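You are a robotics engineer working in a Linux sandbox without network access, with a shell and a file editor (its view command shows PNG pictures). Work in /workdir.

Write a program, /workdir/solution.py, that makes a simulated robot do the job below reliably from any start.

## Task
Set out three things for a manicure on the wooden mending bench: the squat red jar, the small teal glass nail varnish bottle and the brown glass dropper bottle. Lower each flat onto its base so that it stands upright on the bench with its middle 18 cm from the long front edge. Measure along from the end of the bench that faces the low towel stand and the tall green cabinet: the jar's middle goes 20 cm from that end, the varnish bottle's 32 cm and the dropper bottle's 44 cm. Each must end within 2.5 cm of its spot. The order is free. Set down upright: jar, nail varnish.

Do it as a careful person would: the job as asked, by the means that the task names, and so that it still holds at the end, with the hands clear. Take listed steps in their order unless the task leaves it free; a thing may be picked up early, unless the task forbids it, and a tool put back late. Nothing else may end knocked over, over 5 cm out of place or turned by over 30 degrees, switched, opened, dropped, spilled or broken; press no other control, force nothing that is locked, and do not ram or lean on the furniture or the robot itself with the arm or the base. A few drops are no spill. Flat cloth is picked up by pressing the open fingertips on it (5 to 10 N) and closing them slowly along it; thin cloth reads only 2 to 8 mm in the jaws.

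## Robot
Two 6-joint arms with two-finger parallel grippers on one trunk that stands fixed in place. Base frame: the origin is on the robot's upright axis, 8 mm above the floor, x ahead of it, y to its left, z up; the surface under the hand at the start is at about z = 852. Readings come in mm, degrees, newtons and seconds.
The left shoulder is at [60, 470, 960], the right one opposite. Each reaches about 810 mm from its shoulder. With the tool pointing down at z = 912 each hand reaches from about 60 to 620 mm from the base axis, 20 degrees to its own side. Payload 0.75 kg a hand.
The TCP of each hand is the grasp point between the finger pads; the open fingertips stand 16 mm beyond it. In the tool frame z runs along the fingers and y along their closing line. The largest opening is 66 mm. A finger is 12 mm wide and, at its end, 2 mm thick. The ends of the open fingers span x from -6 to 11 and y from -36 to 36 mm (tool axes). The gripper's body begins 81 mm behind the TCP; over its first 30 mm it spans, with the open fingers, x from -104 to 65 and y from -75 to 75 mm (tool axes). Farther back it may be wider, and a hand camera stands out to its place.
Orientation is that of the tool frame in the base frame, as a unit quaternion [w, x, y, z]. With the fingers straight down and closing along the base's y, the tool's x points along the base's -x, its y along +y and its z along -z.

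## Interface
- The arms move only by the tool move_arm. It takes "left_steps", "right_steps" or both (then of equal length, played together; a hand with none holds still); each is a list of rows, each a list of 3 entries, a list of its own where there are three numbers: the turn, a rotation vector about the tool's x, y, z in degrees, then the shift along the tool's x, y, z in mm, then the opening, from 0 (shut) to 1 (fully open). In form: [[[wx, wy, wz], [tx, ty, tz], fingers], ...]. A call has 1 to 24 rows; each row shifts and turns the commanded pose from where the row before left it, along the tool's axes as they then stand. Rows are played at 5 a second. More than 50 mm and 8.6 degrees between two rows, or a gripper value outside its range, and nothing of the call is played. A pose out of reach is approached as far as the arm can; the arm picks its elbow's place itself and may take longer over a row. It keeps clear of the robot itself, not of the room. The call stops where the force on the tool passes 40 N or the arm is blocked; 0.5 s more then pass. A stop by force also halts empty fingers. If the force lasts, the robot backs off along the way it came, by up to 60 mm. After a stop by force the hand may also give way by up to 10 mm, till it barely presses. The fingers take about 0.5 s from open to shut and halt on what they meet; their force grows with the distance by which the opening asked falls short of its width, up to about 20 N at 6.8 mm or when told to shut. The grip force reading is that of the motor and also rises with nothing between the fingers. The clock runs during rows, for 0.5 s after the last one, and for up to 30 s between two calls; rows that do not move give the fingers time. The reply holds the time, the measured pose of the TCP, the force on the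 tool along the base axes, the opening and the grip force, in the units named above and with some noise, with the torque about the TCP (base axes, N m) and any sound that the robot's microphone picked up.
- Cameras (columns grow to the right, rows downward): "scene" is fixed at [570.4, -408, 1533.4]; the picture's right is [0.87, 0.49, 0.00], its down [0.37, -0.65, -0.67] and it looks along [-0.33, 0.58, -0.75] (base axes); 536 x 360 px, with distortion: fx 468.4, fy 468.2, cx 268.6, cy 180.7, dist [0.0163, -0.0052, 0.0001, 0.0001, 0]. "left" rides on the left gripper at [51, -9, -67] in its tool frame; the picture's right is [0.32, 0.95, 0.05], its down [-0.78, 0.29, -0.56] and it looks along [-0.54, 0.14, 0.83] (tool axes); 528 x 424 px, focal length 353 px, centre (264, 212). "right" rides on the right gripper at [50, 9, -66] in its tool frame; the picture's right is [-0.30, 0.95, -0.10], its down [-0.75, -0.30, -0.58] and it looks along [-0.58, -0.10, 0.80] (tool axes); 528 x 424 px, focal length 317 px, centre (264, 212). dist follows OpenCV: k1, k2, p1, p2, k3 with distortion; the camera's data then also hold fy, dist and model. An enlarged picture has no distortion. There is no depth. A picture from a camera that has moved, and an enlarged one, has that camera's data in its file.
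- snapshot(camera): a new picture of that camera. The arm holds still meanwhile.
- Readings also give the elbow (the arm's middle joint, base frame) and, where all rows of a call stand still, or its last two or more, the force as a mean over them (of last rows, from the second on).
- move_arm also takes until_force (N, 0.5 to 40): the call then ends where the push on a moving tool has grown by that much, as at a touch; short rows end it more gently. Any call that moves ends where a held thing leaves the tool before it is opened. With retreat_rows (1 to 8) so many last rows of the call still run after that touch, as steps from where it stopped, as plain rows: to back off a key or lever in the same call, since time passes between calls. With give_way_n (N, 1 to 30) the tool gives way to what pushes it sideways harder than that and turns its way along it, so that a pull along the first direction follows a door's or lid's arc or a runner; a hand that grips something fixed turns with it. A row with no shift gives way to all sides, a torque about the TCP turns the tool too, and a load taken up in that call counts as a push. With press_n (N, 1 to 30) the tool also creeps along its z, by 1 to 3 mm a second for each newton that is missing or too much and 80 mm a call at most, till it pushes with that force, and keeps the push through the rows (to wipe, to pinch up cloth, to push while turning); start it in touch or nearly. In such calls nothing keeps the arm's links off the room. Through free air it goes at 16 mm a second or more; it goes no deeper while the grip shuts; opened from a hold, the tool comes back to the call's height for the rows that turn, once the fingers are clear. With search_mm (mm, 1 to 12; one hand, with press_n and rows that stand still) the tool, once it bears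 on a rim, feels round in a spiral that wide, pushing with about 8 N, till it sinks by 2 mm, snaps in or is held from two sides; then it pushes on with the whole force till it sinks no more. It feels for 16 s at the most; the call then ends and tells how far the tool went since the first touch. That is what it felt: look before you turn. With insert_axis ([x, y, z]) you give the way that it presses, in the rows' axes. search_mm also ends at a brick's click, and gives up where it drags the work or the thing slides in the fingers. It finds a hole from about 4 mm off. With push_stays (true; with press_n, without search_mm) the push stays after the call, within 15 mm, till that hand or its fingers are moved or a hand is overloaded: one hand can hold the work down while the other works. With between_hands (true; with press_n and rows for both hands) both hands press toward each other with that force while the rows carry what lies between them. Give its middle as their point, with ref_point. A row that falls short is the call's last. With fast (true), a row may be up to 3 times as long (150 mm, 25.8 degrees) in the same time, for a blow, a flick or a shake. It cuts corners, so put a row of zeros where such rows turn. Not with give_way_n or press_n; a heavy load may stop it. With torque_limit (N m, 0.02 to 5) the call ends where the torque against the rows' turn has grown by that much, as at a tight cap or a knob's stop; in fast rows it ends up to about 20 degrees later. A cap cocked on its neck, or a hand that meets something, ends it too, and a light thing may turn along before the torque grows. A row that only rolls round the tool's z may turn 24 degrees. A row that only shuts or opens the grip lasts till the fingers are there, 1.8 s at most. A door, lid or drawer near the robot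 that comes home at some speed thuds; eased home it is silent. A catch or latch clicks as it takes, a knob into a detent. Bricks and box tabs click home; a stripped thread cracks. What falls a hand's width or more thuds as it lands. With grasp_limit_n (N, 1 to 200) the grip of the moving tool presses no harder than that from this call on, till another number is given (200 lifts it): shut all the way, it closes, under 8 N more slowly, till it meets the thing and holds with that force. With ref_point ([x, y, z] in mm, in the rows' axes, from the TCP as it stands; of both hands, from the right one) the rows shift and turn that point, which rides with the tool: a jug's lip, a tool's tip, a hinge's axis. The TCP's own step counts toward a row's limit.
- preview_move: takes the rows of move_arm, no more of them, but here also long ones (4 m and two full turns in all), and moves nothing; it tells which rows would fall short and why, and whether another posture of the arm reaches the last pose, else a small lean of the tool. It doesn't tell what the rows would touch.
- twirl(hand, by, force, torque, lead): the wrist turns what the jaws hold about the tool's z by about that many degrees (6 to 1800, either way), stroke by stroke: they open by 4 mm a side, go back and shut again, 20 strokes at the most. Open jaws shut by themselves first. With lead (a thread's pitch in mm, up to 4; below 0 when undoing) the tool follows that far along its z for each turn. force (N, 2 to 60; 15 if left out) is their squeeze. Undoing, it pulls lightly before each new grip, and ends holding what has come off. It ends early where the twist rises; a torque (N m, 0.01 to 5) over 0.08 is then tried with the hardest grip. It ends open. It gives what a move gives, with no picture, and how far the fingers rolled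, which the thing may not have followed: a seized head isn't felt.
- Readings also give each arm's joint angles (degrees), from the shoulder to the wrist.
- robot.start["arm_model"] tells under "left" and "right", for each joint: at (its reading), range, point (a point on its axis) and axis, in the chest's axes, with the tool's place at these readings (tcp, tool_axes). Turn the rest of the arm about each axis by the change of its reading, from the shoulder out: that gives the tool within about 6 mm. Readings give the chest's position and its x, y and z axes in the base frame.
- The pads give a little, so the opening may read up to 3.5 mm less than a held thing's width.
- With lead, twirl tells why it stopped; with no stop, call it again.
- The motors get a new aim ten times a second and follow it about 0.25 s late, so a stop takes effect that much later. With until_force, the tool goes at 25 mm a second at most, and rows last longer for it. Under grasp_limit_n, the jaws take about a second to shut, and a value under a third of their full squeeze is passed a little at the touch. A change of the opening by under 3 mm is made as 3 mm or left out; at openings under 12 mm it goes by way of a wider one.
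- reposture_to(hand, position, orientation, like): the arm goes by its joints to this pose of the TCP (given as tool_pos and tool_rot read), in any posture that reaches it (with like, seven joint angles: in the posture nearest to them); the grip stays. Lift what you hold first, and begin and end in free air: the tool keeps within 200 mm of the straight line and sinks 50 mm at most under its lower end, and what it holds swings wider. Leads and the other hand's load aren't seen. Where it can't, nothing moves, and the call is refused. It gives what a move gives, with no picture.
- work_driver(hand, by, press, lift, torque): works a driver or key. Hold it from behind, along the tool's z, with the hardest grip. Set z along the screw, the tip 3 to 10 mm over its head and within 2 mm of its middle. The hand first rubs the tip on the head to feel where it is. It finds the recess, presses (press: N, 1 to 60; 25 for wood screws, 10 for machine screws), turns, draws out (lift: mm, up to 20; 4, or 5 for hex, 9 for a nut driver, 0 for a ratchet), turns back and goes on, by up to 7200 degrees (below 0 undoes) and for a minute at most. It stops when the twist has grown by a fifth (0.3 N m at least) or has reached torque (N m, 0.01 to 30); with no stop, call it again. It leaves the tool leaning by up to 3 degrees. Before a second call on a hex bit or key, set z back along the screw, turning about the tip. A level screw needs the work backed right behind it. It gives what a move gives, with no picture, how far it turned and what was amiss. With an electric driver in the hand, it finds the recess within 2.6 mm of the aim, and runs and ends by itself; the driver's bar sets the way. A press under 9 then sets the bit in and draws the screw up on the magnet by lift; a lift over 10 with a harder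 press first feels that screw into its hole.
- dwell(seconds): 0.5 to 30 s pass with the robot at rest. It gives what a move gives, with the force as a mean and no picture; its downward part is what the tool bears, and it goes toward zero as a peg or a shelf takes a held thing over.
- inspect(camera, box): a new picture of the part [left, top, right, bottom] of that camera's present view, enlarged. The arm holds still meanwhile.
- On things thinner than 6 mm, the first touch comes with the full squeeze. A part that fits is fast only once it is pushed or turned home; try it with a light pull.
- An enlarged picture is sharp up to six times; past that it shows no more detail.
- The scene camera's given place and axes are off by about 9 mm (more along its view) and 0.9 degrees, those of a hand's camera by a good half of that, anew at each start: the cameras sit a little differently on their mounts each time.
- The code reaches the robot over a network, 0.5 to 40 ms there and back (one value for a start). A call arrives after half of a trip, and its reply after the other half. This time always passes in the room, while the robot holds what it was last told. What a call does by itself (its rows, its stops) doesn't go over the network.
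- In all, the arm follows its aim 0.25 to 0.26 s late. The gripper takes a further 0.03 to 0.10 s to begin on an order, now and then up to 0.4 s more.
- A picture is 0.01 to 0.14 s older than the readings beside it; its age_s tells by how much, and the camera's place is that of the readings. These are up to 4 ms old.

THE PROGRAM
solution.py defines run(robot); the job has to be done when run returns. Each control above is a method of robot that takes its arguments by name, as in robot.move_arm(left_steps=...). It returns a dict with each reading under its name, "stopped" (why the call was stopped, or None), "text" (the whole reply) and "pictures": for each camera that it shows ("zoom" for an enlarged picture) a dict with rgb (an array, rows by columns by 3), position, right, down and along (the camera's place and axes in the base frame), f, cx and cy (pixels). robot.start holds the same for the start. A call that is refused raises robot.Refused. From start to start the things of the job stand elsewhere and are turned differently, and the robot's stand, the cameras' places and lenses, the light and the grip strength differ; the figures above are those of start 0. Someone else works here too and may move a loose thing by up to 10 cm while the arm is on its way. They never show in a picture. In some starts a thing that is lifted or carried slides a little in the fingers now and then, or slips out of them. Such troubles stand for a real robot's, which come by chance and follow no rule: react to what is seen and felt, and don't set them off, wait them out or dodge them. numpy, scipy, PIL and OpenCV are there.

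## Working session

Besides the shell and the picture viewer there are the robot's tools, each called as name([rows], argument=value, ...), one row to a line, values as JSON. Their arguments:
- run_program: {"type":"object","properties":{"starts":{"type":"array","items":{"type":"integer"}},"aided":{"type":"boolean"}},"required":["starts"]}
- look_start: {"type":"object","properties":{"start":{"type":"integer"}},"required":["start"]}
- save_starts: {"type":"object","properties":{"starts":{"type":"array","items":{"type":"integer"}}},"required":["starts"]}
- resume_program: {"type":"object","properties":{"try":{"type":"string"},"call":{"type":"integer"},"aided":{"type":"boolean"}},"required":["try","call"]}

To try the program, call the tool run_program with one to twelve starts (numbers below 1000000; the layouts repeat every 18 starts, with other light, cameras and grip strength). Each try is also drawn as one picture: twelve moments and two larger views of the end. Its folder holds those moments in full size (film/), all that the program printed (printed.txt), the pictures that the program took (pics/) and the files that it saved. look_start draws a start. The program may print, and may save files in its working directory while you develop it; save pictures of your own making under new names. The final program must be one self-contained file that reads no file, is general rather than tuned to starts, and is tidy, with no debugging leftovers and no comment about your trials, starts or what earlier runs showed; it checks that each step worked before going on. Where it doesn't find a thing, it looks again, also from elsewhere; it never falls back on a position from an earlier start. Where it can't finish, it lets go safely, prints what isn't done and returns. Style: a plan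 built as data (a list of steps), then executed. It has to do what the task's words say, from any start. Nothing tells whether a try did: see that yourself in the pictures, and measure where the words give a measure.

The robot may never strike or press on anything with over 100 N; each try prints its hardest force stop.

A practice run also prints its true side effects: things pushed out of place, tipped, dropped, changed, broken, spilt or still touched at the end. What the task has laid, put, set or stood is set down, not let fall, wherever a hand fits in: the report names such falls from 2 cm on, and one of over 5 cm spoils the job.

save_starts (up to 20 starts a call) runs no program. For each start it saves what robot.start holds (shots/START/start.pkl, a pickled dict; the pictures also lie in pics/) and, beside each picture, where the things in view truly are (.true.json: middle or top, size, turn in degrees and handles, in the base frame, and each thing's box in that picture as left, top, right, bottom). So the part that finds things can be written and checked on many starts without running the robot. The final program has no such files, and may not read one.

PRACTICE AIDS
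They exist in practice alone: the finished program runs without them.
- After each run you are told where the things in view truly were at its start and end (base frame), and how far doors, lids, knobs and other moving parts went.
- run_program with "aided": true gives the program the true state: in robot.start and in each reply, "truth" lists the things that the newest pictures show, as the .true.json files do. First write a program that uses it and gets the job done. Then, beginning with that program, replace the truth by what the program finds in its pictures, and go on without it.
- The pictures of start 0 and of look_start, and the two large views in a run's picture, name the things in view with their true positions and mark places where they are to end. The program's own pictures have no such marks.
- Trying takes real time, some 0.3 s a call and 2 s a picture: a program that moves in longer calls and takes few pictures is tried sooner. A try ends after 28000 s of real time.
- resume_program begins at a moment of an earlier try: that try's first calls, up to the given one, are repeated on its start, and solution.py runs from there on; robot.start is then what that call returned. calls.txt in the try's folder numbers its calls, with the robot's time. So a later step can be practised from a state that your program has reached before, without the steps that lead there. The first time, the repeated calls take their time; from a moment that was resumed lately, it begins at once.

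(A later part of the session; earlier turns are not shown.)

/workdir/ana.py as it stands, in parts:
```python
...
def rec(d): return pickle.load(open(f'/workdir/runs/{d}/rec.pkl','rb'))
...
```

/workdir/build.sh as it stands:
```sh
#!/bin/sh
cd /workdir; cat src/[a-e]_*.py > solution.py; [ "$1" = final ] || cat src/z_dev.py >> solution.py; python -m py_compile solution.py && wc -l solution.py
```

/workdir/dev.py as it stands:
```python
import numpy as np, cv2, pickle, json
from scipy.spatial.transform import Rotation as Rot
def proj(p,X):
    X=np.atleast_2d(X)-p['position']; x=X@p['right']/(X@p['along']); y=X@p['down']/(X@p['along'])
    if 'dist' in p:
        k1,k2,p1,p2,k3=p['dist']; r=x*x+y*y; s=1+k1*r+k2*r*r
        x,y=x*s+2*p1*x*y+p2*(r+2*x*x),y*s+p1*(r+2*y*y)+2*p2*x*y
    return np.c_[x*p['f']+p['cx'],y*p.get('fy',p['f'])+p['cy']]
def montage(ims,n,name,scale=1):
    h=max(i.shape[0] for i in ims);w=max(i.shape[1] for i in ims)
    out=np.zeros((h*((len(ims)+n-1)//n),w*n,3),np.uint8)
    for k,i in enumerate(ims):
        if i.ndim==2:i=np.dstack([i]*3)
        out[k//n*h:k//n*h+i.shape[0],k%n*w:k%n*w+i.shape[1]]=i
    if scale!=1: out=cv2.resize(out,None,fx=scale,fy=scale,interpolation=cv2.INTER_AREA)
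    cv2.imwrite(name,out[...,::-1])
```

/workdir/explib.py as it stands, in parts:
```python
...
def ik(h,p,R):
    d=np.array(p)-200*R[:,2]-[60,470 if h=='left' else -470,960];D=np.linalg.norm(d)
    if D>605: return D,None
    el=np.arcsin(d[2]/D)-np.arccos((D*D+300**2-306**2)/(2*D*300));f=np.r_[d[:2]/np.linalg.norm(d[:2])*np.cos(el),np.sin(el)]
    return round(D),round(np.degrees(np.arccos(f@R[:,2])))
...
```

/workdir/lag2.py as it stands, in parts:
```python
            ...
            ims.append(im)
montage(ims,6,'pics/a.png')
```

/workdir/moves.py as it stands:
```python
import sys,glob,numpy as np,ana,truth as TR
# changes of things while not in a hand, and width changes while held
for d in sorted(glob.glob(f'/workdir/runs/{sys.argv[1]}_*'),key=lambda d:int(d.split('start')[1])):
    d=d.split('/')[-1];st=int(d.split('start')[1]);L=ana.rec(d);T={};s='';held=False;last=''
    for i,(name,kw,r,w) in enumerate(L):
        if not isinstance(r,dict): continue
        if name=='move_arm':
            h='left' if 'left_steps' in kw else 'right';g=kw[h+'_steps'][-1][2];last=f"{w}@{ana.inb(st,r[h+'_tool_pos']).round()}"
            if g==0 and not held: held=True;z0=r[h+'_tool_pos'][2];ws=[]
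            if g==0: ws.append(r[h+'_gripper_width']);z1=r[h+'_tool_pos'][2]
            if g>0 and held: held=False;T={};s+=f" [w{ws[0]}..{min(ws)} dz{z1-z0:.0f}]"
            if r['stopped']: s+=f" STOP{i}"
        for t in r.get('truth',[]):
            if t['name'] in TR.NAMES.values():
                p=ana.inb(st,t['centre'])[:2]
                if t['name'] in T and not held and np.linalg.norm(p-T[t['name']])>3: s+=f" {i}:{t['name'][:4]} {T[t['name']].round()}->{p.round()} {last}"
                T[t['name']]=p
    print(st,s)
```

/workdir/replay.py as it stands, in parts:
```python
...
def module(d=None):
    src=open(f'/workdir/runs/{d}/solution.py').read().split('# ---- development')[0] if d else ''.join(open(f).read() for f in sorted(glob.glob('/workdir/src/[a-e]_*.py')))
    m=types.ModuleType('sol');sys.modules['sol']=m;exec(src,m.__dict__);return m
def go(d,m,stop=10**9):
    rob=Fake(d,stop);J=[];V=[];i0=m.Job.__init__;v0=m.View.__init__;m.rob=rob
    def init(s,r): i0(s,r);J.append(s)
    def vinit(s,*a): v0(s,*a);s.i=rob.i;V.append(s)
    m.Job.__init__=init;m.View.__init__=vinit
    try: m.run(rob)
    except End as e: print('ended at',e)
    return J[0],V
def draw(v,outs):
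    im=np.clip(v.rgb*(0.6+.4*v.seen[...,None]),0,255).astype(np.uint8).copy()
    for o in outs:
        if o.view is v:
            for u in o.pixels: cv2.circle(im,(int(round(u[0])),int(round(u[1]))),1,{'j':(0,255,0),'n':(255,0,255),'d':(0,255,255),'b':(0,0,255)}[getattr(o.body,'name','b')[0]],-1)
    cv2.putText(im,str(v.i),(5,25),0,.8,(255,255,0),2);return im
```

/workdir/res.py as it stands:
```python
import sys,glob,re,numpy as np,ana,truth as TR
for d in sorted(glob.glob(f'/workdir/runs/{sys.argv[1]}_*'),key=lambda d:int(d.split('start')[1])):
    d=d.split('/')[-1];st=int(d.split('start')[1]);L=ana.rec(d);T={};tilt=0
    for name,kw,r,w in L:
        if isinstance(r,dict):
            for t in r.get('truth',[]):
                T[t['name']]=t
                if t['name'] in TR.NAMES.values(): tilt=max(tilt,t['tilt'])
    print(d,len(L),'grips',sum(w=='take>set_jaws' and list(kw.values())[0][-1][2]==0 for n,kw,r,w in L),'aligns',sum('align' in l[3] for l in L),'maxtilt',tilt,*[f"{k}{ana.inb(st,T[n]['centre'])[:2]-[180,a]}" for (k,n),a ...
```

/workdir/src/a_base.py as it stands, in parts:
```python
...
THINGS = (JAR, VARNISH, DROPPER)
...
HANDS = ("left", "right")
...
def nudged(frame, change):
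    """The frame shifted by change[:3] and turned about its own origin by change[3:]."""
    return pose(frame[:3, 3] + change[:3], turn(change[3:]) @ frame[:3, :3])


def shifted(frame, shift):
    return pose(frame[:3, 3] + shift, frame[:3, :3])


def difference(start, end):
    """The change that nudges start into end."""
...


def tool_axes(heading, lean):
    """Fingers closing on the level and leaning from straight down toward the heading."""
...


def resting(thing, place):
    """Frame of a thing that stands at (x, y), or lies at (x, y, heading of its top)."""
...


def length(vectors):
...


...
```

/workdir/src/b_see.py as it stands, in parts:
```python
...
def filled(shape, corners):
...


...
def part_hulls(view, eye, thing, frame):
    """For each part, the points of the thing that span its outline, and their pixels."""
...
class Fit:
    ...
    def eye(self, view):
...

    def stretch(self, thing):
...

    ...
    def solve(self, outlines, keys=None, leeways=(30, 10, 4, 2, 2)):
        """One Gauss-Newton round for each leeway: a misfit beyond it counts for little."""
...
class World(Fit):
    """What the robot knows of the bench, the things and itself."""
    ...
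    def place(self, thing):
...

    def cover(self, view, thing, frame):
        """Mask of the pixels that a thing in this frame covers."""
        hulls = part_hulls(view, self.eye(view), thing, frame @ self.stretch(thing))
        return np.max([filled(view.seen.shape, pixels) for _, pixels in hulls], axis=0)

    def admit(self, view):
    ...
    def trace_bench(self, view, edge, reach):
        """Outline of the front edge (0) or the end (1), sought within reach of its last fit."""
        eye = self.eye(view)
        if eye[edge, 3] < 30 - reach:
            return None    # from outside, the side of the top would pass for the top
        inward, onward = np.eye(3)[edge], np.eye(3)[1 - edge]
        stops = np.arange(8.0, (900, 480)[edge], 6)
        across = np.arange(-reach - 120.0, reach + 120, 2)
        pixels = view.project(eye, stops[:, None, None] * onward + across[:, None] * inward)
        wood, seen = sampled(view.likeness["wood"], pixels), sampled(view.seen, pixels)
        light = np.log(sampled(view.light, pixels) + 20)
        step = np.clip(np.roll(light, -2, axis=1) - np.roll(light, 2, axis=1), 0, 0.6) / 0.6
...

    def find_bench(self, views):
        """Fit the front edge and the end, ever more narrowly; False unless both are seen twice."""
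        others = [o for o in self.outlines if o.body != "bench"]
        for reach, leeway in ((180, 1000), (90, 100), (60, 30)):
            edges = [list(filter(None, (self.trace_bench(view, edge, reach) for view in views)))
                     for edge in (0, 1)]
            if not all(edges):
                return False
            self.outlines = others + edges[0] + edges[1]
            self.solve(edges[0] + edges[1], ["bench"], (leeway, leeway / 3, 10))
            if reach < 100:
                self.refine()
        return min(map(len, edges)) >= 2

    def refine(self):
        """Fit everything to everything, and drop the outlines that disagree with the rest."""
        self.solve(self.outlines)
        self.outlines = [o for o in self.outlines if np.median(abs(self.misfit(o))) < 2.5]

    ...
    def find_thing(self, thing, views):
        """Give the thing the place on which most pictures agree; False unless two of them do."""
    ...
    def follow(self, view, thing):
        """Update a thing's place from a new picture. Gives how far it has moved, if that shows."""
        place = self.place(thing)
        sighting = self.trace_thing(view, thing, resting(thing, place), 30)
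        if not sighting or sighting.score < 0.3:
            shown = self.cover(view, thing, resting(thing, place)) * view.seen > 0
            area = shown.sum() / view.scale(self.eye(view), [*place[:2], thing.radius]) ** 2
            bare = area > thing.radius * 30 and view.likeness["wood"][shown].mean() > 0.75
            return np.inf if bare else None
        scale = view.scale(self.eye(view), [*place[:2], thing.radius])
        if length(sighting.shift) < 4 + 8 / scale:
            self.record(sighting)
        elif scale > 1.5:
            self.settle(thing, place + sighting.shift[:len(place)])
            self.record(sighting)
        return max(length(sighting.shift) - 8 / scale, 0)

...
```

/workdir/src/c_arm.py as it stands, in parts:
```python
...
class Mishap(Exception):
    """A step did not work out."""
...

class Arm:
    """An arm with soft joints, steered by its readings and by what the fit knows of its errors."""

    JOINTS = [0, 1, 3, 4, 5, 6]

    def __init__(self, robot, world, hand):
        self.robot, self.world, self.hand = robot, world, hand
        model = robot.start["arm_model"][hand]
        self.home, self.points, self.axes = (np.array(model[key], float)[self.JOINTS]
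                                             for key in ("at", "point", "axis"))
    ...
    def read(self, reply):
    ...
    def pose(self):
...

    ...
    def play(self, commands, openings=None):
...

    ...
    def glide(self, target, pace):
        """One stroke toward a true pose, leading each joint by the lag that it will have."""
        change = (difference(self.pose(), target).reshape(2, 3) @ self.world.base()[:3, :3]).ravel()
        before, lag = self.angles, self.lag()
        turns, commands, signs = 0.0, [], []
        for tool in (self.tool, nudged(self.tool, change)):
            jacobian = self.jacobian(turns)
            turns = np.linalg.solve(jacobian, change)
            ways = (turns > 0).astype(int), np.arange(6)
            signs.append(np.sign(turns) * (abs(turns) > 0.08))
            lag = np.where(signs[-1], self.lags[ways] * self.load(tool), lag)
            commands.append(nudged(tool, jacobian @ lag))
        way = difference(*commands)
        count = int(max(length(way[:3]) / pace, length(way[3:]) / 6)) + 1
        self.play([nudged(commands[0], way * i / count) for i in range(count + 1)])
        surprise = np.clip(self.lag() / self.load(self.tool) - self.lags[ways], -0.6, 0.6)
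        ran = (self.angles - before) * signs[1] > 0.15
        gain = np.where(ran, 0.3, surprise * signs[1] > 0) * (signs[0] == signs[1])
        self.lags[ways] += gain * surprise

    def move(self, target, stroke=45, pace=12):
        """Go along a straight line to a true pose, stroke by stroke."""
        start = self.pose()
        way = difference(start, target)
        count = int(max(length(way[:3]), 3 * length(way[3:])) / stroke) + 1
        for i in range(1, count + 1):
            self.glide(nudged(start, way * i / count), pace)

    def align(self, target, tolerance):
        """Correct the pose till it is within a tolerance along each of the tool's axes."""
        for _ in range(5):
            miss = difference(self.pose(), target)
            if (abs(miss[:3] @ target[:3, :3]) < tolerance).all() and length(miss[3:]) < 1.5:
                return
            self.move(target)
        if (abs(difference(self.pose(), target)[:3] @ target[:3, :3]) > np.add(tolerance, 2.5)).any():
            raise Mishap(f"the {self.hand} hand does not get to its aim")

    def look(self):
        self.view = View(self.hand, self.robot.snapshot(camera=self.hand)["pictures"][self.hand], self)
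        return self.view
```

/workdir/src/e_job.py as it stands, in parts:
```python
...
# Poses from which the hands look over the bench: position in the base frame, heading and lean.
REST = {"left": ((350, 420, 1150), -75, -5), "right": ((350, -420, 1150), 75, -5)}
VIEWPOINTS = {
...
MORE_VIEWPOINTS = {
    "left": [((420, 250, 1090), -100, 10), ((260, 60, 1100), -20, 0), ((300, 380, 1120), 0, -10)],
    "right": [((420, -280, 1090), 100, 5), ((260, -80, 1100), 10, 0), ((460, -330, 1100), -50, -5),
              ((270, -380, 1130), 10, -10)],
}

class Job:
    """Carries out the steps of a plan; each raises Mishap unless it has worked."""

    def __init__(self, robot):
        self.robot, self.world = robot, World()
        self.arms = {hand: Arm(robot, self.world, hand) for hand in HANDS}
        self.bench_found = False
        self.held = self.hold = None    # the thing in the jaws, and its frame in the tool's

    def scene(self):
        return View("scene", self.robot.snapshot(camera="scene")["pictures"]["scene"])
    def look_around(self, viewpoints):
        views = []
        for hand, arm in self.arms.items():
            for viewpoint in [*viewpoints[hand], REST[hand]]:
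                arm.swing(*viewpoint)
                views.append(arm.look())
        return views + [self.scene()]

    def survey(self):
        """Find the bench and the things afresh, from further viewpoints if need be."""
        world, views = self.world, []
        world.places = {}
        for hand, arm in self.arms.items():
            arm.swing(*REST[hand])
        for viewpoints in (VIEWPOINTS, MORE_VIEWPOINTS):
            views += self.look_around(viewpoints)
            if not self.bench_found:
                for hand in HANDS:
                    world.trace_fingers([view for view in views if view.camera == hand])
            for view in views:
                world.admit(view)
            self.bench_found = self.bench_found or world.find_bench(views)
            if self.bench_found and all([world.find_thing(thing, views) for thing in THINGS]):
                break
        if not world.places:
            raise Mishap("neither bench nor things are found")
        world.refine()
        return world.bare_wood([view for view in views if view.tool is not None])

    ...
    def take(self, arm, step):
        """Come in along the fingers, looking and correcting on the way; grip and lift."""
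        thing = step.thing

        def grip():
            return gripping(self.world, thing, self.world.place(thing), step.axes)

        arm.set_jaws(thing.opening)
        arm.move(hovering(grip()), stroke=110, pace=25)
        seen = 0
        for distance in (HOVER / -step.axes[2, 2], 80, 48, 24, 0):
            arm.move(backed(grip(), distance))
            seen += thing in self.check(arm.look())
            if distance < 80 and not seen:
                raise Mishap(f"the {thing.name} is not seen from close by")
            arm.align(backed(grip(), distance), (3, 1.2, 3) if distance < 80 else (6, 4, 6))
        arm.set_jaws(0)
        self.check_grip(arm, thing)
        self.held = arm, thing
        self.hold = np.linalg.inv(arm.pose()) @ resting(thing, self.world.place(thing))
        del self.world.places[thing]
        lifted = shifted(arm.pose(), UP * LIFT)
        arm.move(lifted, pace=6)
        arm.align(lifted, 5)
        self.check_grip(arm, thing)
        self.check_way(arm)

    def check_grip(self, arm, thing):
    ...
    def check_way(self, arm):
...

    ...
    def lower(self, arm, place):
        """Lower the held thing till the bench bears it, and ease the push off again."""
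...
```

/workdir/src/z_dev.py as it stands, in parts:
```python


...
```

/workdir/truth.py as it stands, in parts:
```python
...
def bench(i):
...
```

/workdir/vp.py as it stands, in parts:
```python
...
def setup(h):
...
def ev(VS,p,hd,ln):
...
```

```bash
cd /workdir && python - <<'E'
from vp import *
print('start tcp above bench',[int(min(s['left_tool_pos'][2],s['right_tool_pos'][2])-TR.bench(i)[2]) for i,s in enumerate(S)])
print([np.round(s['pictures']['scene']['position']).astype(int).tolist() for s in S])
for h,L in (('left',[((280,160,1160),-10,-6),((370,220,1170),-90,-3),((370,430,1180),-90,0)]),('right',[((270,-170,1160),5,-6),((370,-280,1180),90,0),((380,-200,1150),-80,-12),((320,-280,1150),55,-12),((370,-420,1180),92,0)])):
    VS=setup(h)
    for p,hd,ln in L: R=ev(VS,p,hd,ln);print(h,p,hd,ln,ik(h,p,tool_axes(hd,ln)),R.mean(0),R[5])
for h in HANDS:
    VS=setup(h)
    for p,hd,ln in MORE_VIEWPOINTS[h]: R=ev(VS,p,hd,ln);print('more',h,p,hd,ln,ik(h,p,tool_axes(hd,ln)),R.mean(0),R[5])
E
```

```text
start tcp above bench [171, 211, 212, 214, 212, 214, 199, 211, 211, 200, 215, 209, 241, 213, 211, 212, 211, 212]
[[570, -408, 1533], [722, 382, 1530], [709, 494, 1465], [672, -181, 1601], [699, -548, 1389], [894, -848, 1598], [208, 784, 1786], [719, -409, 1446], [870, 352, 1887], [158, 823, 1755], [700, 197, 1614], [548, -569, 1475], [362, 538, 1437], [386, -899, 1708], [677, 361, 1504], [957, -582, 1746], [654, 260, 1621], [896, 362, 1892]]
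left (280, 160, 1160) -10 -6 (562, 117) [ 53.6  25.9 250.8   0. ] [42.  0.  0.  0.]
left (370, 220, 1170) -90 -3 (576, 119) [ 83.6 100.  442.5 480. ] [ 92.6 100.  735.  480. ]
left (370, 430, 1180) -90 0 (524, 113) [ 98.1 100.  643.3 391.7] [ 96.5 100.  900.  480. ]
right (270, -170, 1160) 5 -6 (551, 115) [ 43.2  51.9 187.5 361.7] [ 55.4 100.    0.  240. ]
right (370, -280, 1180) 90 0 (556, 115) [ 95.8  99.1 574.2  67.5] [89.2 83.3  0.   0. ]
right (380, -200, 1150) -80 -12 (555, 105) [ 22.   32.4 231.7 285.8] [ 26.4  66.7 420.  165. ]
right (320, -280, 1150) 55 -12 (529, 119) [ 55.7  92.6 179.2 290. ] [ 68.4  83.3   0.  360. ]
right (370, -420, 1180) 92 0 (524, 113) [ 91.8  98.1 645.8  30. ] [ 88.7  83.3   0.  285. ]
more left (420, 250, 1090) -100 10 (525, 95) [ 78.5 100.  431.7 463.3] [ 87.9 100.  705.  390. ]
more left (260, 60, 1100) -20 0 (569, 106) [56.9 66.7 91.7 11.7] [61.5 66.7  0.   0. ]
more left (300, 380, 1120) 0 -10 (459, 109) [ 16.8   0.  165.    0. ] [2.2 0.  0.  0. ]
more right (420, -280, 1090) 100 5 (520, 97) [ 90.5  99.1 575.8   1.7] [ 78.4  83.3 735.    0. ]
more right (260, -80, 1100) 10 0 (555, 104) [ 50.6  63.   97.5 105. ] [56.7 66.7  0.  45. ]
more right (460, -330, 1100) -50 -5 (548, 105) [  2.8   1.9  20.8 321.7] [ 20.8  33.3 210.  315. ]
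more right (270, -380, 1130) 10 -10 (451, 112) [ 10.1   5.6  98.3 308.3] [ 28.6  33.3   0.  360. ]
```

```bash
cd /workdir && cat > ed.py <<'E'
def sub(f,*pairs):
    p=f'/workdir/src/{f}';s=open(p).read()
    for a,b in zip(pairs[::2],pairs[1::2]):
        assert s.count(a)==1,(f,s.count(a),a[:60])
        s=s.replace(a,b)
    open(p,'w').write(s)
def between(f,a,b,new):
    p=f'/workdir/src/{f}';s=open(p).read();i=s.index(a);j=s.index(b,i+1) if b else len(s);open(p,'w').write(s[:i]+new+s[j:])
E
python - <<'E'
from ed import *
between('e_job.py','REST = {','\n\nclass Job','''REST = {"left": ((370, 430, 1180), -90, 0), "right": ((370, -420, 1180), 92, 0)}
VIEWPOINTS = {
    "left": [((280, 160, 1160), -10, -6), ((370, 220, 1160), -90, -3)],
    "right": [((380, -200, 1150), -80, -12), ((270, -170, 1160), 5, -6),
              ((320, -280, 1150), 55, -12), ((400, -280, 1170), 95, 0)],
}
MORE_VIEWPOINTS = {
    "left": [((260, 70, 1110), -20, 0), ((300, 330, 1130), -10, -10), ((420, 250, 1100), -100, 10)],
    "right": [((460, -330, 1110), -50, -5), ((260, -80, 1110), 10, 0), ((440, -280, 1100), 100, 5)],
}
''')
sub('e_job.py','''            self.bench_found = self.bench_found or world.find_bench(views)
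            if self.bench_found and all([world.find_thing(thing, views) for thing in THINGS]):
''','''            self.bench_found |= world.find_bench(views, self.bench_found)
            missing = [thing for thing in THINGS if thing not in world.places]
            if self.bench_found and all([world.find_thing(thing, views) for thing in missing]):
''',
'(3, 1.2, 3) if distance < 80 else (6, 4, 6)','(5, 1.5, 5) if distance < 80 else 8',
'''        self.check_way(arm)
''','''        arm.look()
        self.check_way(arm)
''',
'''        thing = step.thing
        self.lower(arm, step.place)''','''        thing = step.thing
        arm.look()
        self.lower(arm, step.place)''')
between('b_see.py','    def find_bench','    def refine','''    def find_bench(self, views, known):
        """Fit the front edge and the end, ever more narrowly; False unless both are seen twice."""
        others = [o for o in self.outlines if o.body != "bench" or o.view not in views]
        for reach in (60,) if known else (180, 90, 60):
            edges = [list(filter(None, (self.trace_bench(view, edge, reach) for view in views)))
                     for edge in (0, 1)]
            if not all(edges):
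                return False
            self.outlines = others + edges[0] + edges[1]
            if reach > 90:
                self.solve(edges[0] + edges[1], ["bench"], (1000, 300, 100, 30))
            else:
                self.refine()
        return min(map(len, edges)) >= 2

''')
sub('b_see.py','< 30 - reach','< 45 - reach',
'''    def cover(self, view, thing, frame):
        """Mask of the pixels that a thing in this frame covers."""
        hulls = part_hulls(view, self.eye(view), thing, frame @ self.stretch(thing))
        return np.max([filled(view.seen.shape, pixels) for _, pixels in hulls], axis=0)
''','''    def cover(self, view, thing, frame, without=None):
        """Mask of the pixels that a thing in this frame covers, leaving out parts of one colour."""
        hulls = part_hulls(view, self.eye(view), thing, frame @ self.stretch(thing))
        return np.max([filled(view.seen.shape, pixels) for part, (_, pixels)
                       in zip(thing.parts, hulls) if part.colour != without], axis=0)
''',
'self.cover(view, thing, resting(thing, place)) * view.seen > 0','self.cover(view, thing, resting(thing, place), "label") * view.seen > 0')
sub('c_arm.py','''        way = difference(*commands)
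        count = int(max(length(way[:3]) / pace, length(way[3:]) / 6)) + 1
        self.play([nudged(commands[0], way * i / count) for i in range(count + 1)])
''','''        self.play(stages(self.command, commands[0], 12, 6) + stages(*commands, pace, 6))
''','''        start = self.pose()
        way = difference(start, target)
        count = int(max(length(way[:3]), 3 * length(way[3:])) / stroke) + 1
        for i in range(1, count + 1):
            self.glide(nudged(start, way * i / count), pace)
''','''        for stage in stages(self.pose(), target, stroke, stroke / 3):
            self.glide(stage, pace)
''','''class Arm:
''','''def stages(start, end, shift, angle):
    """Poses along the straight way to the end, no more than this shift and angle apart."""
    way = difference(start, end)
    count = int(max(length(way[:3]) / shift, length(way[3:]) / angle)) + 1
    return [nudged(start, way * i / count) for i in range(1, count + 1)]


class Arm:
''')
between('c_arm.py','    def align','    def look','''    def align(self, target, tolerance):
        """Correct the pose along those of the tool's axes on which it is out of tolerance."""
        for tries in itertools.count():
            tool = self.pose()
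            miss = (target[:3, 3] - tool[:3, 3]) @ target[:3, :3]
            miss *= abs(miss) > np.multiply(tolerance, 1 if tries < 4 else 2)
            if not miss.any():
                return
            if tries == 7:
                raise Mishap(f"the {self.hand} hand does not get to its aim")
            self.move(shifted(tool, target[:3, :3] @ miss))

''')
E
./build.sh
```

```text
1157 solution.py
```

run_program(starts=[10,11,12,13,14,15,16,17,8,6], aided=true)

```text
start 10: the simulator could not run this start; take another

start 11: the program ran to its end; ended at 220 s after 176 calls; force stops 0; side effects: none; picture: runs/009_start11/film.png
truly, at the start (base frame, mm): face scrub jar middle [350.0, -93.0, 881.0], turned -42.0 degrees; mending bench top [544.0, 801.0, 851.0], turned -90.0 degrees; nail varnish middle [533.0, 161.0, 884.0], turned -167.0 degrees; dropper bottle middle [458.0, -77.0, 897.0], turned -160.0 degrees; bangle middle [569.0, 51.0, 857.0], turned 180.0 degrees; battery middle [545.0, -57.0, 857.0], turned -70.0 degrees; battery middle [577.0, -154.0, 857.0], turned -75.0 degrees; folded glasses middle [600.0, 181.0, 872.0], turned -85.0 degrees; battery middle [617.0, -154.0, 857.0], turned -85.0 degrees; battery middle [618.0, -79.0, 857.0], turned -90.0 degrees; lint roller middle [621.0, 341.0, 877.0], turned -170.0 degrees
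truly, at the end (base frame, mm): face scrub jar middle [417.0, -147.0, 881.0], turned -42.0 degrees; mending bench top [544.0, 801.0, 851.0], turned -90.0 degrees; nail varnish middle [418.0, -25.0, 884.0], turned -166.0 degrees; dropper bottle middle [418.0, 93.0, 897.0], turned -161.0 degrees; sewing tape measure middle [569.0, 467.0, 858.0], turned -120.0 degrees; lint roller middle [621.0, 341.0, 877.0], turned -170.0 degrees; thread spool middle [543.0, 591.0, 876.0], turned 180.0 degrees; thread spool middle [543.0, 631.0, 876.0], turned 180.0 degrees; empty bobbin middle [603.0, 596.0, 857.0], turned 180.0 degrees; empty bobbin middle [603.0, 631.0, 857.0], turned 180.0 degrees; folded glasses middle [600.0, 181.0, 872.0], turned -85.0 degrees
truly, parts that move: battery test button slides from 0 (shut) to 3 (open) mm: -0 at the start, -0 to -0 on the way, -0 at the end; top right bench drawer slides from 0 (shut) to 408 (open) mm: 0 at the start, 0 to 0 on the way, 0 at the end; battery tester front contact spring slides from 0 (shut) to 4 (open) mm: -0 at the start, -0 to -0 on the way, -0 at the end; ultrasonic cleaner button slides from 0 (shut) to 3 (open) mm: -0 at the start, -0 to -0 on the way, -0 at the end; battery charger front contact spring slides from 0 (shut) to 4 (open) mm: -0 at the start, -0 to -0 on the way, -0 at the end; battery charger middle contact spring slides from 0 (shut) to 4 (open) mm: -0 at the start, -0 to -0 on the way, -0 at the end; second right bench drawer slides from 0 (shut) to 408 (open) mm: 0 at the start, 0 to 0 on the way, 0 at the end; label print button slides from 0 (shut) to 3 (open) mm: -0 at the start, -0 to -0 on the way, -0 at the end
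calls 177 cpu 72

start 12: the simulator could not run this start; take another

start 13: the simulator could not run this start; take another

start 14: the program ran to its end; ended at 216 s after 175 calls; force stops 0; side effects: none; picture: runs/009_start14/film.png
truly, at the start (base frame, mm): face scrub jar middle [324.0, -13.0, 891.0], turned -134.0 degrees; nail varnish middle [312.0, 194.0, 898.0], turned -173.0 degrees; dropper bottle middle [425.0, -74.0, 906.0], turned 95.0 degrees; bangle middle [559.0, 46.0, 866.0], turned 178.0 degrees; folded glasses middle [593.0, 175.0, 881.0], turned -87.0 degrees; battery middle [565.0, -84.0, 867.0], turned -82.0 degrees; battery middle [562.0, -159.0, 867.0], turned -77.0 degrees; lint roller middle [618.0, 334.0, 886.0], turned -172.0 degrees; battery middle [605.0, -85.0, 867.0], turned -92.0 degrees; battery middle [602.0, -160.0, 867.0], turned -87.0 degrees
truly, at the end (base frame, mm): face scrub jar middle [405.0, -145.0, 891.0], turned -133.0 degrees; nail varnish middle [408.0, -31.0, 898.0], turned -173.0 degrees; dropper bottle middle [410.0, 90.0, 906.0], turned 95.0 degrees; sewing tape measure middle [570.0, 462.0, 868.0], turned -122.0 degrees; lint roller middle [618.0, 334.0, 886.0], turned -172.0 degrees; folded glasses middle [593.0, 175.0, 881.0], turned -87.0 degrees; battery middle [562.0, -159.0, 867.0], turned -77.0 degrees
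truly, parts that move: battery test button slides from 0 (shut) to 3 (open) mm: -0 at the start, -0 to -0 on the way, -0 at the end; battery tester front contact spring slides from 0 (shut) to 4 (open) mm: -0 at the start, -0 to -0 on the way, -0 at the end; top right bench drawer slides from 0 (shut) to 408 (open) mm: 0 at the start, 0 to 0 on the way, 0 at the end; ultrasonic cleaner button slides from 0 (shut) to 3 (open) mm: -0 at the start, -0 to -0 on the way, -0 at the end; battery charger front contact spring slides from 0 (shut) to 4 (open) mm: -0 at the start, -0 to -0 on the way, -0 at the end; battery charger middle contact spring slides from 0 (shut) to 4 (open) mm: -0 at the start, -0 to -0 on the way, -0 at the end; second right bench drawer slides from 0 (shut) to 408 (open) mm: 0 at the start, 0 to 0 on the way, 0 at the end
calls 176 cpu 68

start 15: the program ran to its end; ended at 292 s after 223 calls; force stops 0; side effects: none; picture: runs/009_start15/film.png
truly, at the start (base frame, mm): face scrub jar middle [421.0, -17.0, 885.0], turned -157.0 degrees; mending bench top [490.0, 695.0, 853.0], turned -85.0 degrees; nail varnish middle [427.0, 198.0, 890.0], turned -104.0 degrees; dropper bottle middle [318.0, -227.0, 899.0], turned 6.0 degrees; folded glasses middle [607.0, 83.0, 873.0], turned -80.0 degrees; bangle middle [587.0, -76.0, 859.0], turned 142.0 degrees; lint roller middle [613.0, 244.0, 878.0], turned -165.0 degrees; battery middle [612.0, -178.0, 859.0], turned -75.0 degrees; battery middle [619.0, -252.0, 859.0], turned -70.0 degrees
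truly, at the end (base frame, mm): face scrub jar middle [460.0, -261.0, 885.0], turned -157.0 degrees; mending bench top [490.0, 695.0, 853.0], turned -85.0 degrees; nail varnish middle [450.0, -140.0, 890.0], turned -103.0 degrees; dropper bottle middle [438.0, -21.0, 899.0], turned 6.0 degrees; thread spool middle [510.0, 486.0, 878.0], turned -175.0 degrees; thread spool middle [506.0, 526.0, 878.0], turned -175.0 degrees; sewing tape measure middle [549.0, 365.0, 860.0], turned -115.0 degrees; empty bobbin middle [569.0, 496.0, 858.0], turned -175.0 degrees; empty bobbin middle [566.0, 531.0, 858.0], turned -175.0 degrees; lint roller middle [613.0, 244.0, 878.0], turned -165.0 degrees; size tab middle [526.0, 638.0, 853.0], turned -95.0 degrees; sewing machine run switch middle [703.0, 622.0, 978.0], turned to -10.0 degrees (shut -10.0, open 10.0); battery middle [619.0, -252.0, 859.0], turned -70.0 degrees; coat button middle [520.0, 698.0, 854.0], turned -175.0 degrees
truly, parts that move: sewing machine run switch turns from -10 (shut) to 10 (open) degrees: -10 at the start, -10 to -10 on the way, -10 at the end; top right bench drawer slides from 0 (shut) to 408 (open) mm: 0 at the start, 0 to 0 on the way, 0 at the end; ultrasonic cleaner button slides from 0 (shut) to 3 (open) mm: -0 at the start, -0 to -0 on the way, -0 at the end; sewing machine handwheel turns from 0 (shut) to 360 (open) degrees: 0 at the start, 0 to 0 on the way, 0 at the end; label print button slides from 0 (shut) to 3 (open) mm: -0 at the start, -0 to -0 on the way, -0 at the end; label text dial turns from 0 (shut) to 180 (open) degrees: 0 at the start, 0 to 0 on the way, 0 at the end
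calls 224 cpu 75

start 16: the simulator could not run this start; take another

start 17: the program ran to its end; ended at 395 s after 277 calls; force stops 0; side effects: none; picture: runs/009_start17/film.png
truly, at the start (base frame, mm): face scrub jar middle [415.0, 16.0, 888.0], turned -78.0 degrees; nail varnish middle [545.0, 114.0, 895.0], turned 156.0 degrees; dropper bottle middle [291.0, -108.0, 903.0], turned 85.0 degrees; battery middle [575.0, -177.0, 864.0], turned -79.0 degrees; battery middle [580.0, -102.0, 864.0], turned -84.0 degrees; battery middle [615.0, -180.0, 864.0], turned -89.0 degrees; battery middle [620.0, -105.0, 864.0], turned -94.0 degrees; bangle middle [580.0, 29.0, 863.0], turned 176.0 degrees; folded glasses middle [619.0, 156.0, 878.0], turned -89.0 degrees; battery test button middle [690.0, -270.0, 880.0], slid to -0.0 (shut 0.0, open 3.0)
truly, at the end (base frame, mm): face scrub jar middle [417.0, -158.0, 888.0], turned -78.0 degrees; nail varnish middle [425.0, -39.0, 895.0], turned 157.0 degrees; dropper bottle middle [434.0, 79.0, 903.0], turned 85.0 degrees; sewing tape measure middle [607.0, 443.0, 865.0], turned -124.0 degrees; lint roller middle [651.0, 314.0, 883.0], turned -174.0 degrees; battery middle [575.0, -177.0, 864.0], turned -79.0 degrees
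truly, parts that move: battery test button slides from 0 (shut) to 3 (open) mm: -0 at the start, -0 to -0 on the way, -0 at the end; battery tester front contact spring slides from 0 (shut) to 4 (open) mm: -0 at the start, -0 to -0 on the way, -0 at the end; top right bench drawer slides from 0 (shut) to 408 (open) mm: 0 at the start, 0 to 0 on the way, 0 at the end; ultrasonic cleaner button slides from 0 (shut) to 3 (open) mm: -0 at the start, -0 to -0 on the way, -0 at the end; battery charger front contact spring slides from 0 (shut) to 4 (open) mm: -0 at the start, -0 to -0 on the way, -0 at the end; label print button slides from 0 (shut) to 3 (open) mm: -0 at the start, -0 to -0 on the way, -0 at the end; label printer switch turns from -10 (shut) to 10 (open) degrees: -10 at the start, -10 to -10 on the way, -10 at the end; battery charger middle contact spring slides from 0 (shut) to 4 (open) mm: -0 at the start, -0 to -0 on the way, -0 at the end
take, jar: the jar is not where it was
take, jar: the jar is not where it was
take, jar: the jar is not where it was
calls 278 cpu 108

start 8: the simulator could not run this start; take another

start 6: the program ran to its end; ended at 268 s after 221 calls; force stops 0; side effects: none; picture: runs/009_start6/film.png
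truly, at the start (base frame, mm): face scrub jar middle [479.0, 33.0, 892.0], turned 136.0 degrees; mending bench top [618.0, 693.0, 861.0], turned -95.0 degrees; nail varnish middle [384.0, 153.0, 895.0], turned -89.0 degrees; dropper bottle middle [406.0, -166.0, 907.0], turned 167.0 degrees; thread spool middle [604.0, 524.0, 886.0], turned 175.0 degrees; size tab middle [643.0, 631.0, 862.0], turned -105.0 degrees; coat button middle [648.0, 691.0, 863.0], turned 175.0 degrees; coat button middle [698.0, 687.0, 863.0], turned 175.0 degrees; battery middle [576.0, -261.0, 868.0], turned -80.0 degrees; empty bobbin middle [663.0, 519.0, 867.0], turned 175.0 degrees; battery middle [583.0, -187.0, 868.0], turned -85.0 degrees; cocktail napkin middle [689.0, 845.0, 862.0], its own corners [[612.0, 949.0, 862.0], [586.0, 774.0, 862.0], [761.0, 746.0, 862.0], [788.0, 921.0, 862.0]], 100% lying open; battery middle [616.0, -265.0, 868.0], turned -90.0 degrees; battery middle [623.0, -190.0, 868.0], turned -95.0 degrees; bangle middle [606.0, -88.0, 867.0], turned -143.0 degrees
truly, at the end (base frame, mm): face scrub jar middle [421.0, -240.0, 892.0], turned 135.0 degrees; nail varnish middle [431.0, -121.0, 895.0], turned -89.0 degrees; dropper bottle middle [438.0, -1.0, 907.0], turned 167.0 degrees; sewing tape measure middle [617.0, 358.0, 869.0], turned -125.0 degrees; battery middle [576.0, -261.0, 868.0], turned -80.0 degrees; battery middle [616.0, -265.0, 868.0], turned -90.0 degrees; lint roller middle [659.0, 228.0, 887.0], turned -175.0 degrees; battery test button middle [691.0, -357.0, 885.0], slid to -0.0 (shut 0.0, open 3.0); battery middle [583.0, -187.0, 868.0], turned -85.0 degrees
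truly, parts that move: battery test button slides from 0 (shut) to 3 (open) mm: -0 at the start, -0 to -0 on the way, -0 at the end; ultrasonic cleaner button slides from 0 (shut) to 3 (open) mm: -0 at the start, -0 to -0 on the way, -0 at the end; label print button slides from 0 (shut) to 3 (open) mm: -0 at the start, -0 to -0 on the way, -0 at the end; second right bench drawer slides from 0 (shut) to 408 (open) mm: 0 at the start, 0 to 0 on the way, 0 at the end
calls 222 cpu 75
```

```bash
cd /workdir; free -m; ls runs | grep 009; for d in runs/009_*; do [ -f $d/rec.pkl ] || (echo $d; ls $d; tail -2 $d/calls.txt | cut -c1-200); done; python res.py 009 2>&1 | tail -6; python moves.py 009 2>&1 | tail -6; python - <<'E'
from replay import *
import resource
d='009_start17';m=module(d);J,V=go(d,m);print(len(V),resource.getrusage(0).ru_maxrss/1024,'MB')
E
```

```text
               total        used        free      shared  buff/cache   available
Mem:            3984         342        3523          13         339        3641
Swap:              0           0           0
009_start10
009_start11
009_start12
009_start13
009_start14
009_start15
009_start16
009_start17
009_start6
009_start8
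runs/009_start10
pics
printed.txt
solution.py
runs/009_start12
pics
printed.txt
solution.py
runs/009_start13
pics
printed.txt
solution.py
runs/009_start16
pics
printed.txt
solution.py
runs/009_start8
pics
printed.txt
solution.py
    d=d.split('/')[-1];st=int(d.split('start')[1]);L=ana.rec(d);T={};tilt=0
                                                     ~~~~~~~^^^
  File "/workdir/ana.py", line 3, in rec
    def rec(d): return pickle.load(open(f'/workdir/runs/{d}/rec.pkl','rb'))
                                   ~~~~^^^^^^^^^^^^^^^^^^^^^^^^^^^^^^^^^^^
FileNotFoundError: [Errno 2] No such file or directory: '/workdir/runs/009_start8/rec.pkl'
    d=d.split('/')[-1];st=int(d.split('start')[1]);L=ana.rec(d);T={};s='';held=False;last=''
                                                     ~~~~~~~^^^
  File "/workdir/ana.py", line 3, in rec
    def rec(d): return pickle.load(open(f'/workdir/runs/{d}/rec.pkl','rb'))
                                   ~~~~^^^^^^^^^^^^^^^^^^^^^^^^^^^^^^^^^^^
FileNotFoundError: [Errno 2] No such file or directory: '/workdir/runs/009_start8/rec.pkl'
take, jar: the jar is not where it was
take, jar: the jar is not where it was
take, jar: the jar is not where it was
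79 852.5546875 MBtail: cannot open 'runs/009_start10/calls.txt' for reading: No such file or directory
tail: cannot open 'runs/009_start12/calls.txt' for reading: No such file or directory
tail: cannot open 'runs/009_start13/calls.txt' for reading: No such file or directory
tail: cannot open 'runs/009_start16/calls.txt' for reading: No such file or directory
tail: cannot open 'runs/009_start8/calls.txt' for reading: No such file or directory
```

```bash
cd /workdir && dmesg 2>/dev/null | grep -i -E "oom|killed" | tail -3; for s in 10 12 13 16 8; do rm -r runs/009_start$s; done; python res.py 009; python moves.py 009; cat > held.py <<'E'
from replay import *
ims=[]
for d in sys.argv[1:]:
    L=ana.rec(d);g={}
    for i,(name,kw,r,w) in enumerate(L):
        if name=='move_arm': h=list(kw)[0][:-6];g[h]=kw[h+'_steps'][-1][2]
        if name=='snapshot' and g.get(kw['camera'])==0:
            im=cv2.imdecode(r['pictures'][kw['camera']]['rgb'],1);cv2.putText(im,d[9:]+':'+str(i),(5,35),0,1.2,(255,255,0),2);ims.append(im)
montage(ims,8,'pics/a.png',.45)
E
python held.py 009_start6 009_start15 009_start17 009_start11
```

```text
009_start6 222 grips 4 aligns 7 maxtilt 1 jar[3.4 3.2] varnish[3.2 2.6] dropper[-0.1  2.7]
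009_start11 177 grips 3 aligns 1 maxtilt 4 jar[-0.3  0.7] varnish[-0.2  2.7] dropper[-1.1  0.7]
009_start14 176 grips 3 aligns 3 maxtilt 11 jar[2.3 4. ] varnish[ 1.7 -2. ] dropper[-0.2 -1. ]
009_start15 224 grips 4 aligns 5 maxtilt 2 jar[1.  1.2] varnish[2.3 2.6] dropper[1.5 2.2]
009_start17 278 grips 3 aligns 1 maxtilt 2 jar[1.2 2.5] varnish[0.6 1.8] dropper[1.1 0.1]
6  [w47.6..47.6 dz-3] [w30.4..30.4 dz1] [w14.4..14.4 dz0] [w14.8..14.8 dz-1]
11  [w47.0..47.0 dz0] [w30.2..30.2 dz-1] [w12.4..12.4 dz-2]
14  [w48.6..48.6 dz12] [w30.0..30.0 dz-2] [w15.0..15.0 dz-0]
15  [w50.5..50.5 dz0] [w30.2..30.2 dz-0] [w13.5..13.5 dz-1] [w14.1..14.1 dz0]
17  91:face [167. 376.]->[191. 394.] take>move>glide@[149. 349. 119.] 93:face [191. 394.]->[211. 408.] back_off>set_jaws@[149. 349. 119.] [w48.2..48.2 dz2] [w14.8..14.8 dz-0] [w30.2..30.2 dz-0]
```

View /workdir/pics/a.png

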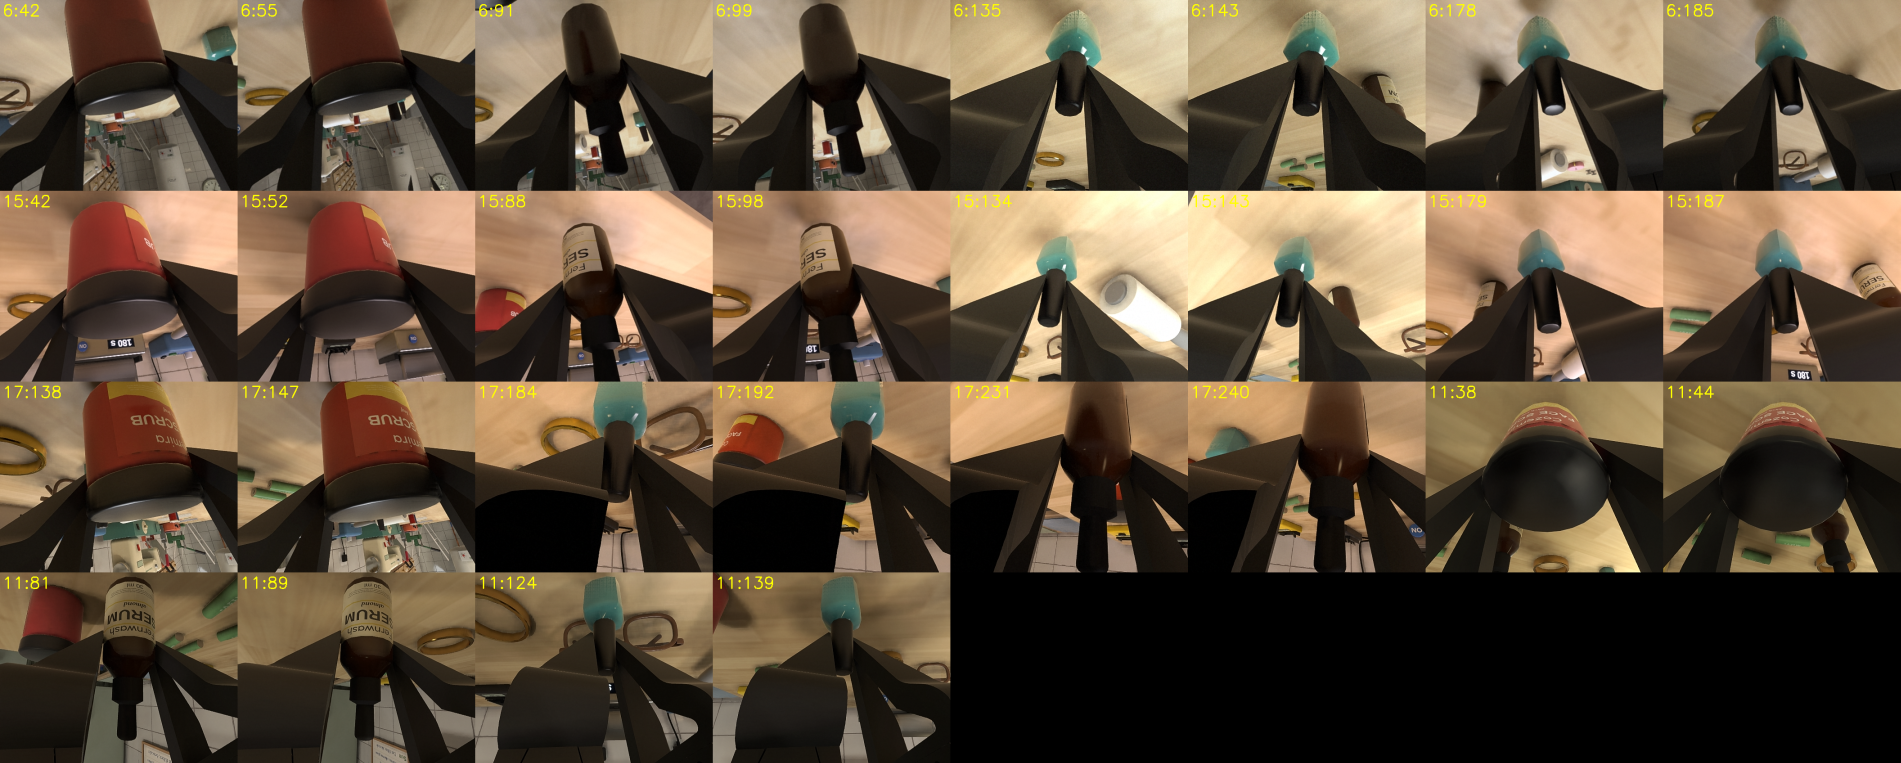

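```bash
cd /workdir && python ana.py 009_start14 34 66 | cut -c1-150; python - <<'E'
from replay import *
d='009_start17';m=module(d);f=m.World.follow;O=[]
def tt(s,v,t):
    g=f(s,v,t)
    if g and g>12: print(v.i,v.camera,t.name,g,s.place(t));O.append(v)
    return g
m.World.follow=tt;J,V=go(d,m,100)
ims=[draw(v,J.world.outlines) for v in O]+[(O[0].likeness[k]*255).astype(np.uint8) for k in('wood','red','grey')]
L=ana.rec('009_start14')
ims+=[cv2.imdecode(r['pictures']['right']['rgb'],1) for n,kw,r,w in L[36:60] if n=='snapshot' and kw['camera']=='right']
montage(ims,5,'pics/a.png',.7)
E
```

```text
34 snap right face[ 97. 333.  -0.]t0 nail[ 78. 540.  -0.]t0 drop[200. 276.  -0.]t0
35 take>set_jaws r [100.4 331.8  43.4] q [59.5 30.5 76.6  0.3 62.1 -0.6] fz 5.7 w 48.6 
36 take>move>glide r [101.1 333.9  66.8] q [59.5 29.5 73.8  0.3 65.5 -0.5] fz -10.3 w 48.6 
37 snap right face[ 99. 335.  24.]t0 nail[ 78. 540.  -0.]t0 drop[200. 276.  -0.]t0
38 snap scene face[ 99. 335.  24.]t0 nail[ 78. 540.  -0.]t0 drop[200. 276.  -0.]t0
39 snap left face[ 99. 335.  24.]t0 nail[ 78. 540.  -0.]t0 drop[200. 276.  -0.]t0
40 carry>glide r [105.8 305.   66.6] q [57.3 25.  81.2  0.8 62.7 -3. ] fz 0.6 w 48.6 
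41 carry>glide r [109.1 276.2  64.8] q [55.  21.  87.9  1.4 60.2 -5.6] fz -0.2 w 49.8 
42 carry>glide r [113.4 245.3  64.4] q [52.3 16.8 94.4  2.  57.9 -8.8] fz -1.6 w 49.8 
43 carry>glide r [137.  230.   63.4] q [ 48.4  17.3  94.    3.   57.9 -13. ] fz -3.4 w 49.8 
44 carry>glide r [159.6 214.   63.9] q [ 44.7  17.9  93.    3.9  58.7 -17.1] fz -3.3 w 49.8 
45 carry>glide r [180.5 199.3  64.4] q [ 41.4  18.6  91.8   4.5  59.4 -20.4] fz -5.0 w 49.8 
46 snap right face[180. 202.   4.]t11 nail[ 78. 540.  -0.]t0 drop[200. 276.  -0.]t0
47 set_down>lower>move>glide r [182.7 200.3  58. ] q [ 41.2  18.9  92.8   4.8  57.1 -20.7] fz 15.8 w 49.8 
48 set_down>lower r [183.1 201.   57.4] q [ 41.2  18.9  92.9   4.9  56.7 -20.7] fz 16.9 w 49.6 
49 set_down>lower r [184.5 202.9  56.5] q [ 41.3  19.1  92.9   5.   55.9 -20.7] fz 17.4 w 49.6 
50 set_down>lower r [185.  203.7  56.1] q [ 41.3  19.1  93.1   5.   55.4 -20.7] fz 20.4 w 49.6 
51 set_down>lower r [184.2 202.9  55.6] q [ 41.3  19.1  93.1   5.   55.7 -20.8] fz 9.5 w 49.6 
52 set_down>set_jaws r [183.1 200.   47.9] q [ 41.3  19.9  93.1   4.6  56.4 -20.8] fz 4.1 w 65.6 
53 set_down>move>glide r [180.4 195.2  79.8] q [ 41.1  16.6  91.9   4.2  60.4 -20.3] fz -10.5 w 65.6 
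54 set_down>move>glide r [179.  190.2 106.4] q [ 40.8  14.5  89.5   4.1  65.1 -20.9] fz -9.6 w 65.6 
55 set_down>move>glide r [174.9 184.8 134.5] q [ 40.6  12.3  87.1   4.2  69.9 -20.4] fz -9.9 w 65.6 
56 set_down>move>glide r [170.4 179.2 164.8] q [ 40.3  10.2  84.3   4.2  74.8 -20.4] fz -9.9 w 65.6 
57 snap right face[182. 204.  -0.]t0 nail[ 78. 540.  -0.]t0 drop[200. 276.  -0.]t0
58 set_down>rest>move>glide r [168.6 117.5 206.6] q [ 34.    3.8  84.5   4.3  84.1 -34.5] fz -4.4 w 65.6 
59 set_down>rest>move>glide r [163.4  54.  242.5] q [ 26.5  -1.1  83.2   3.9  93.6 -50.3] fz -9.2 w 65.6 
60 set_down>rest>swing r [161.4 -69.  306.2] q [  9.4  -2.7  72.5   0.1 112.2 -82.7] fz -9.9 w 65.6 
61 set_down>rest>set_jaws r [161.3 -69.8 306.5] q [  9.3  -2.7  72.4   0.  112.3 -82.8] fz -11.1 w 65.6 
62 take>set_jaws l [134.7 776.3 310.3] q [  7.4  -2.8  71.7   0.1 113.  -82.7] fz 8.6 w 60.0 
63 take>move>glide l [144.  691.6 280. ] q [ 17.4  -2.2  77.4   7.1 102.6 -68.9] fz 8.9 w 60.0 
64 take>move>glide l [151.9 606.9 252.1] q [ 26.3   0.5  80.7  12.8  90.4 -58.1] fz 7.3 w 60.0 
65 take>move>glide l [160.4 517.9 224.9] q [ 34.7   5.9  80.9  17.1  77.  -49.9] fz -7.2 w 60.0 
26 right jar 33.03480329589417 [209.5 406.3]
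26 right nail varnish 42.26129263234291 [303.5 499.5]
take, jar: the jar is not where it was
58 right jar 22.66487938432412 [193.8 402.4]
58 right nail varnish 28.27452082350705 [302.7 493.7]
take, jar: the jar is not where it was
92 right jar 19.89777480425565 [185.6 388.8]
take, jar: the jar is not where it was
ended at 100
```

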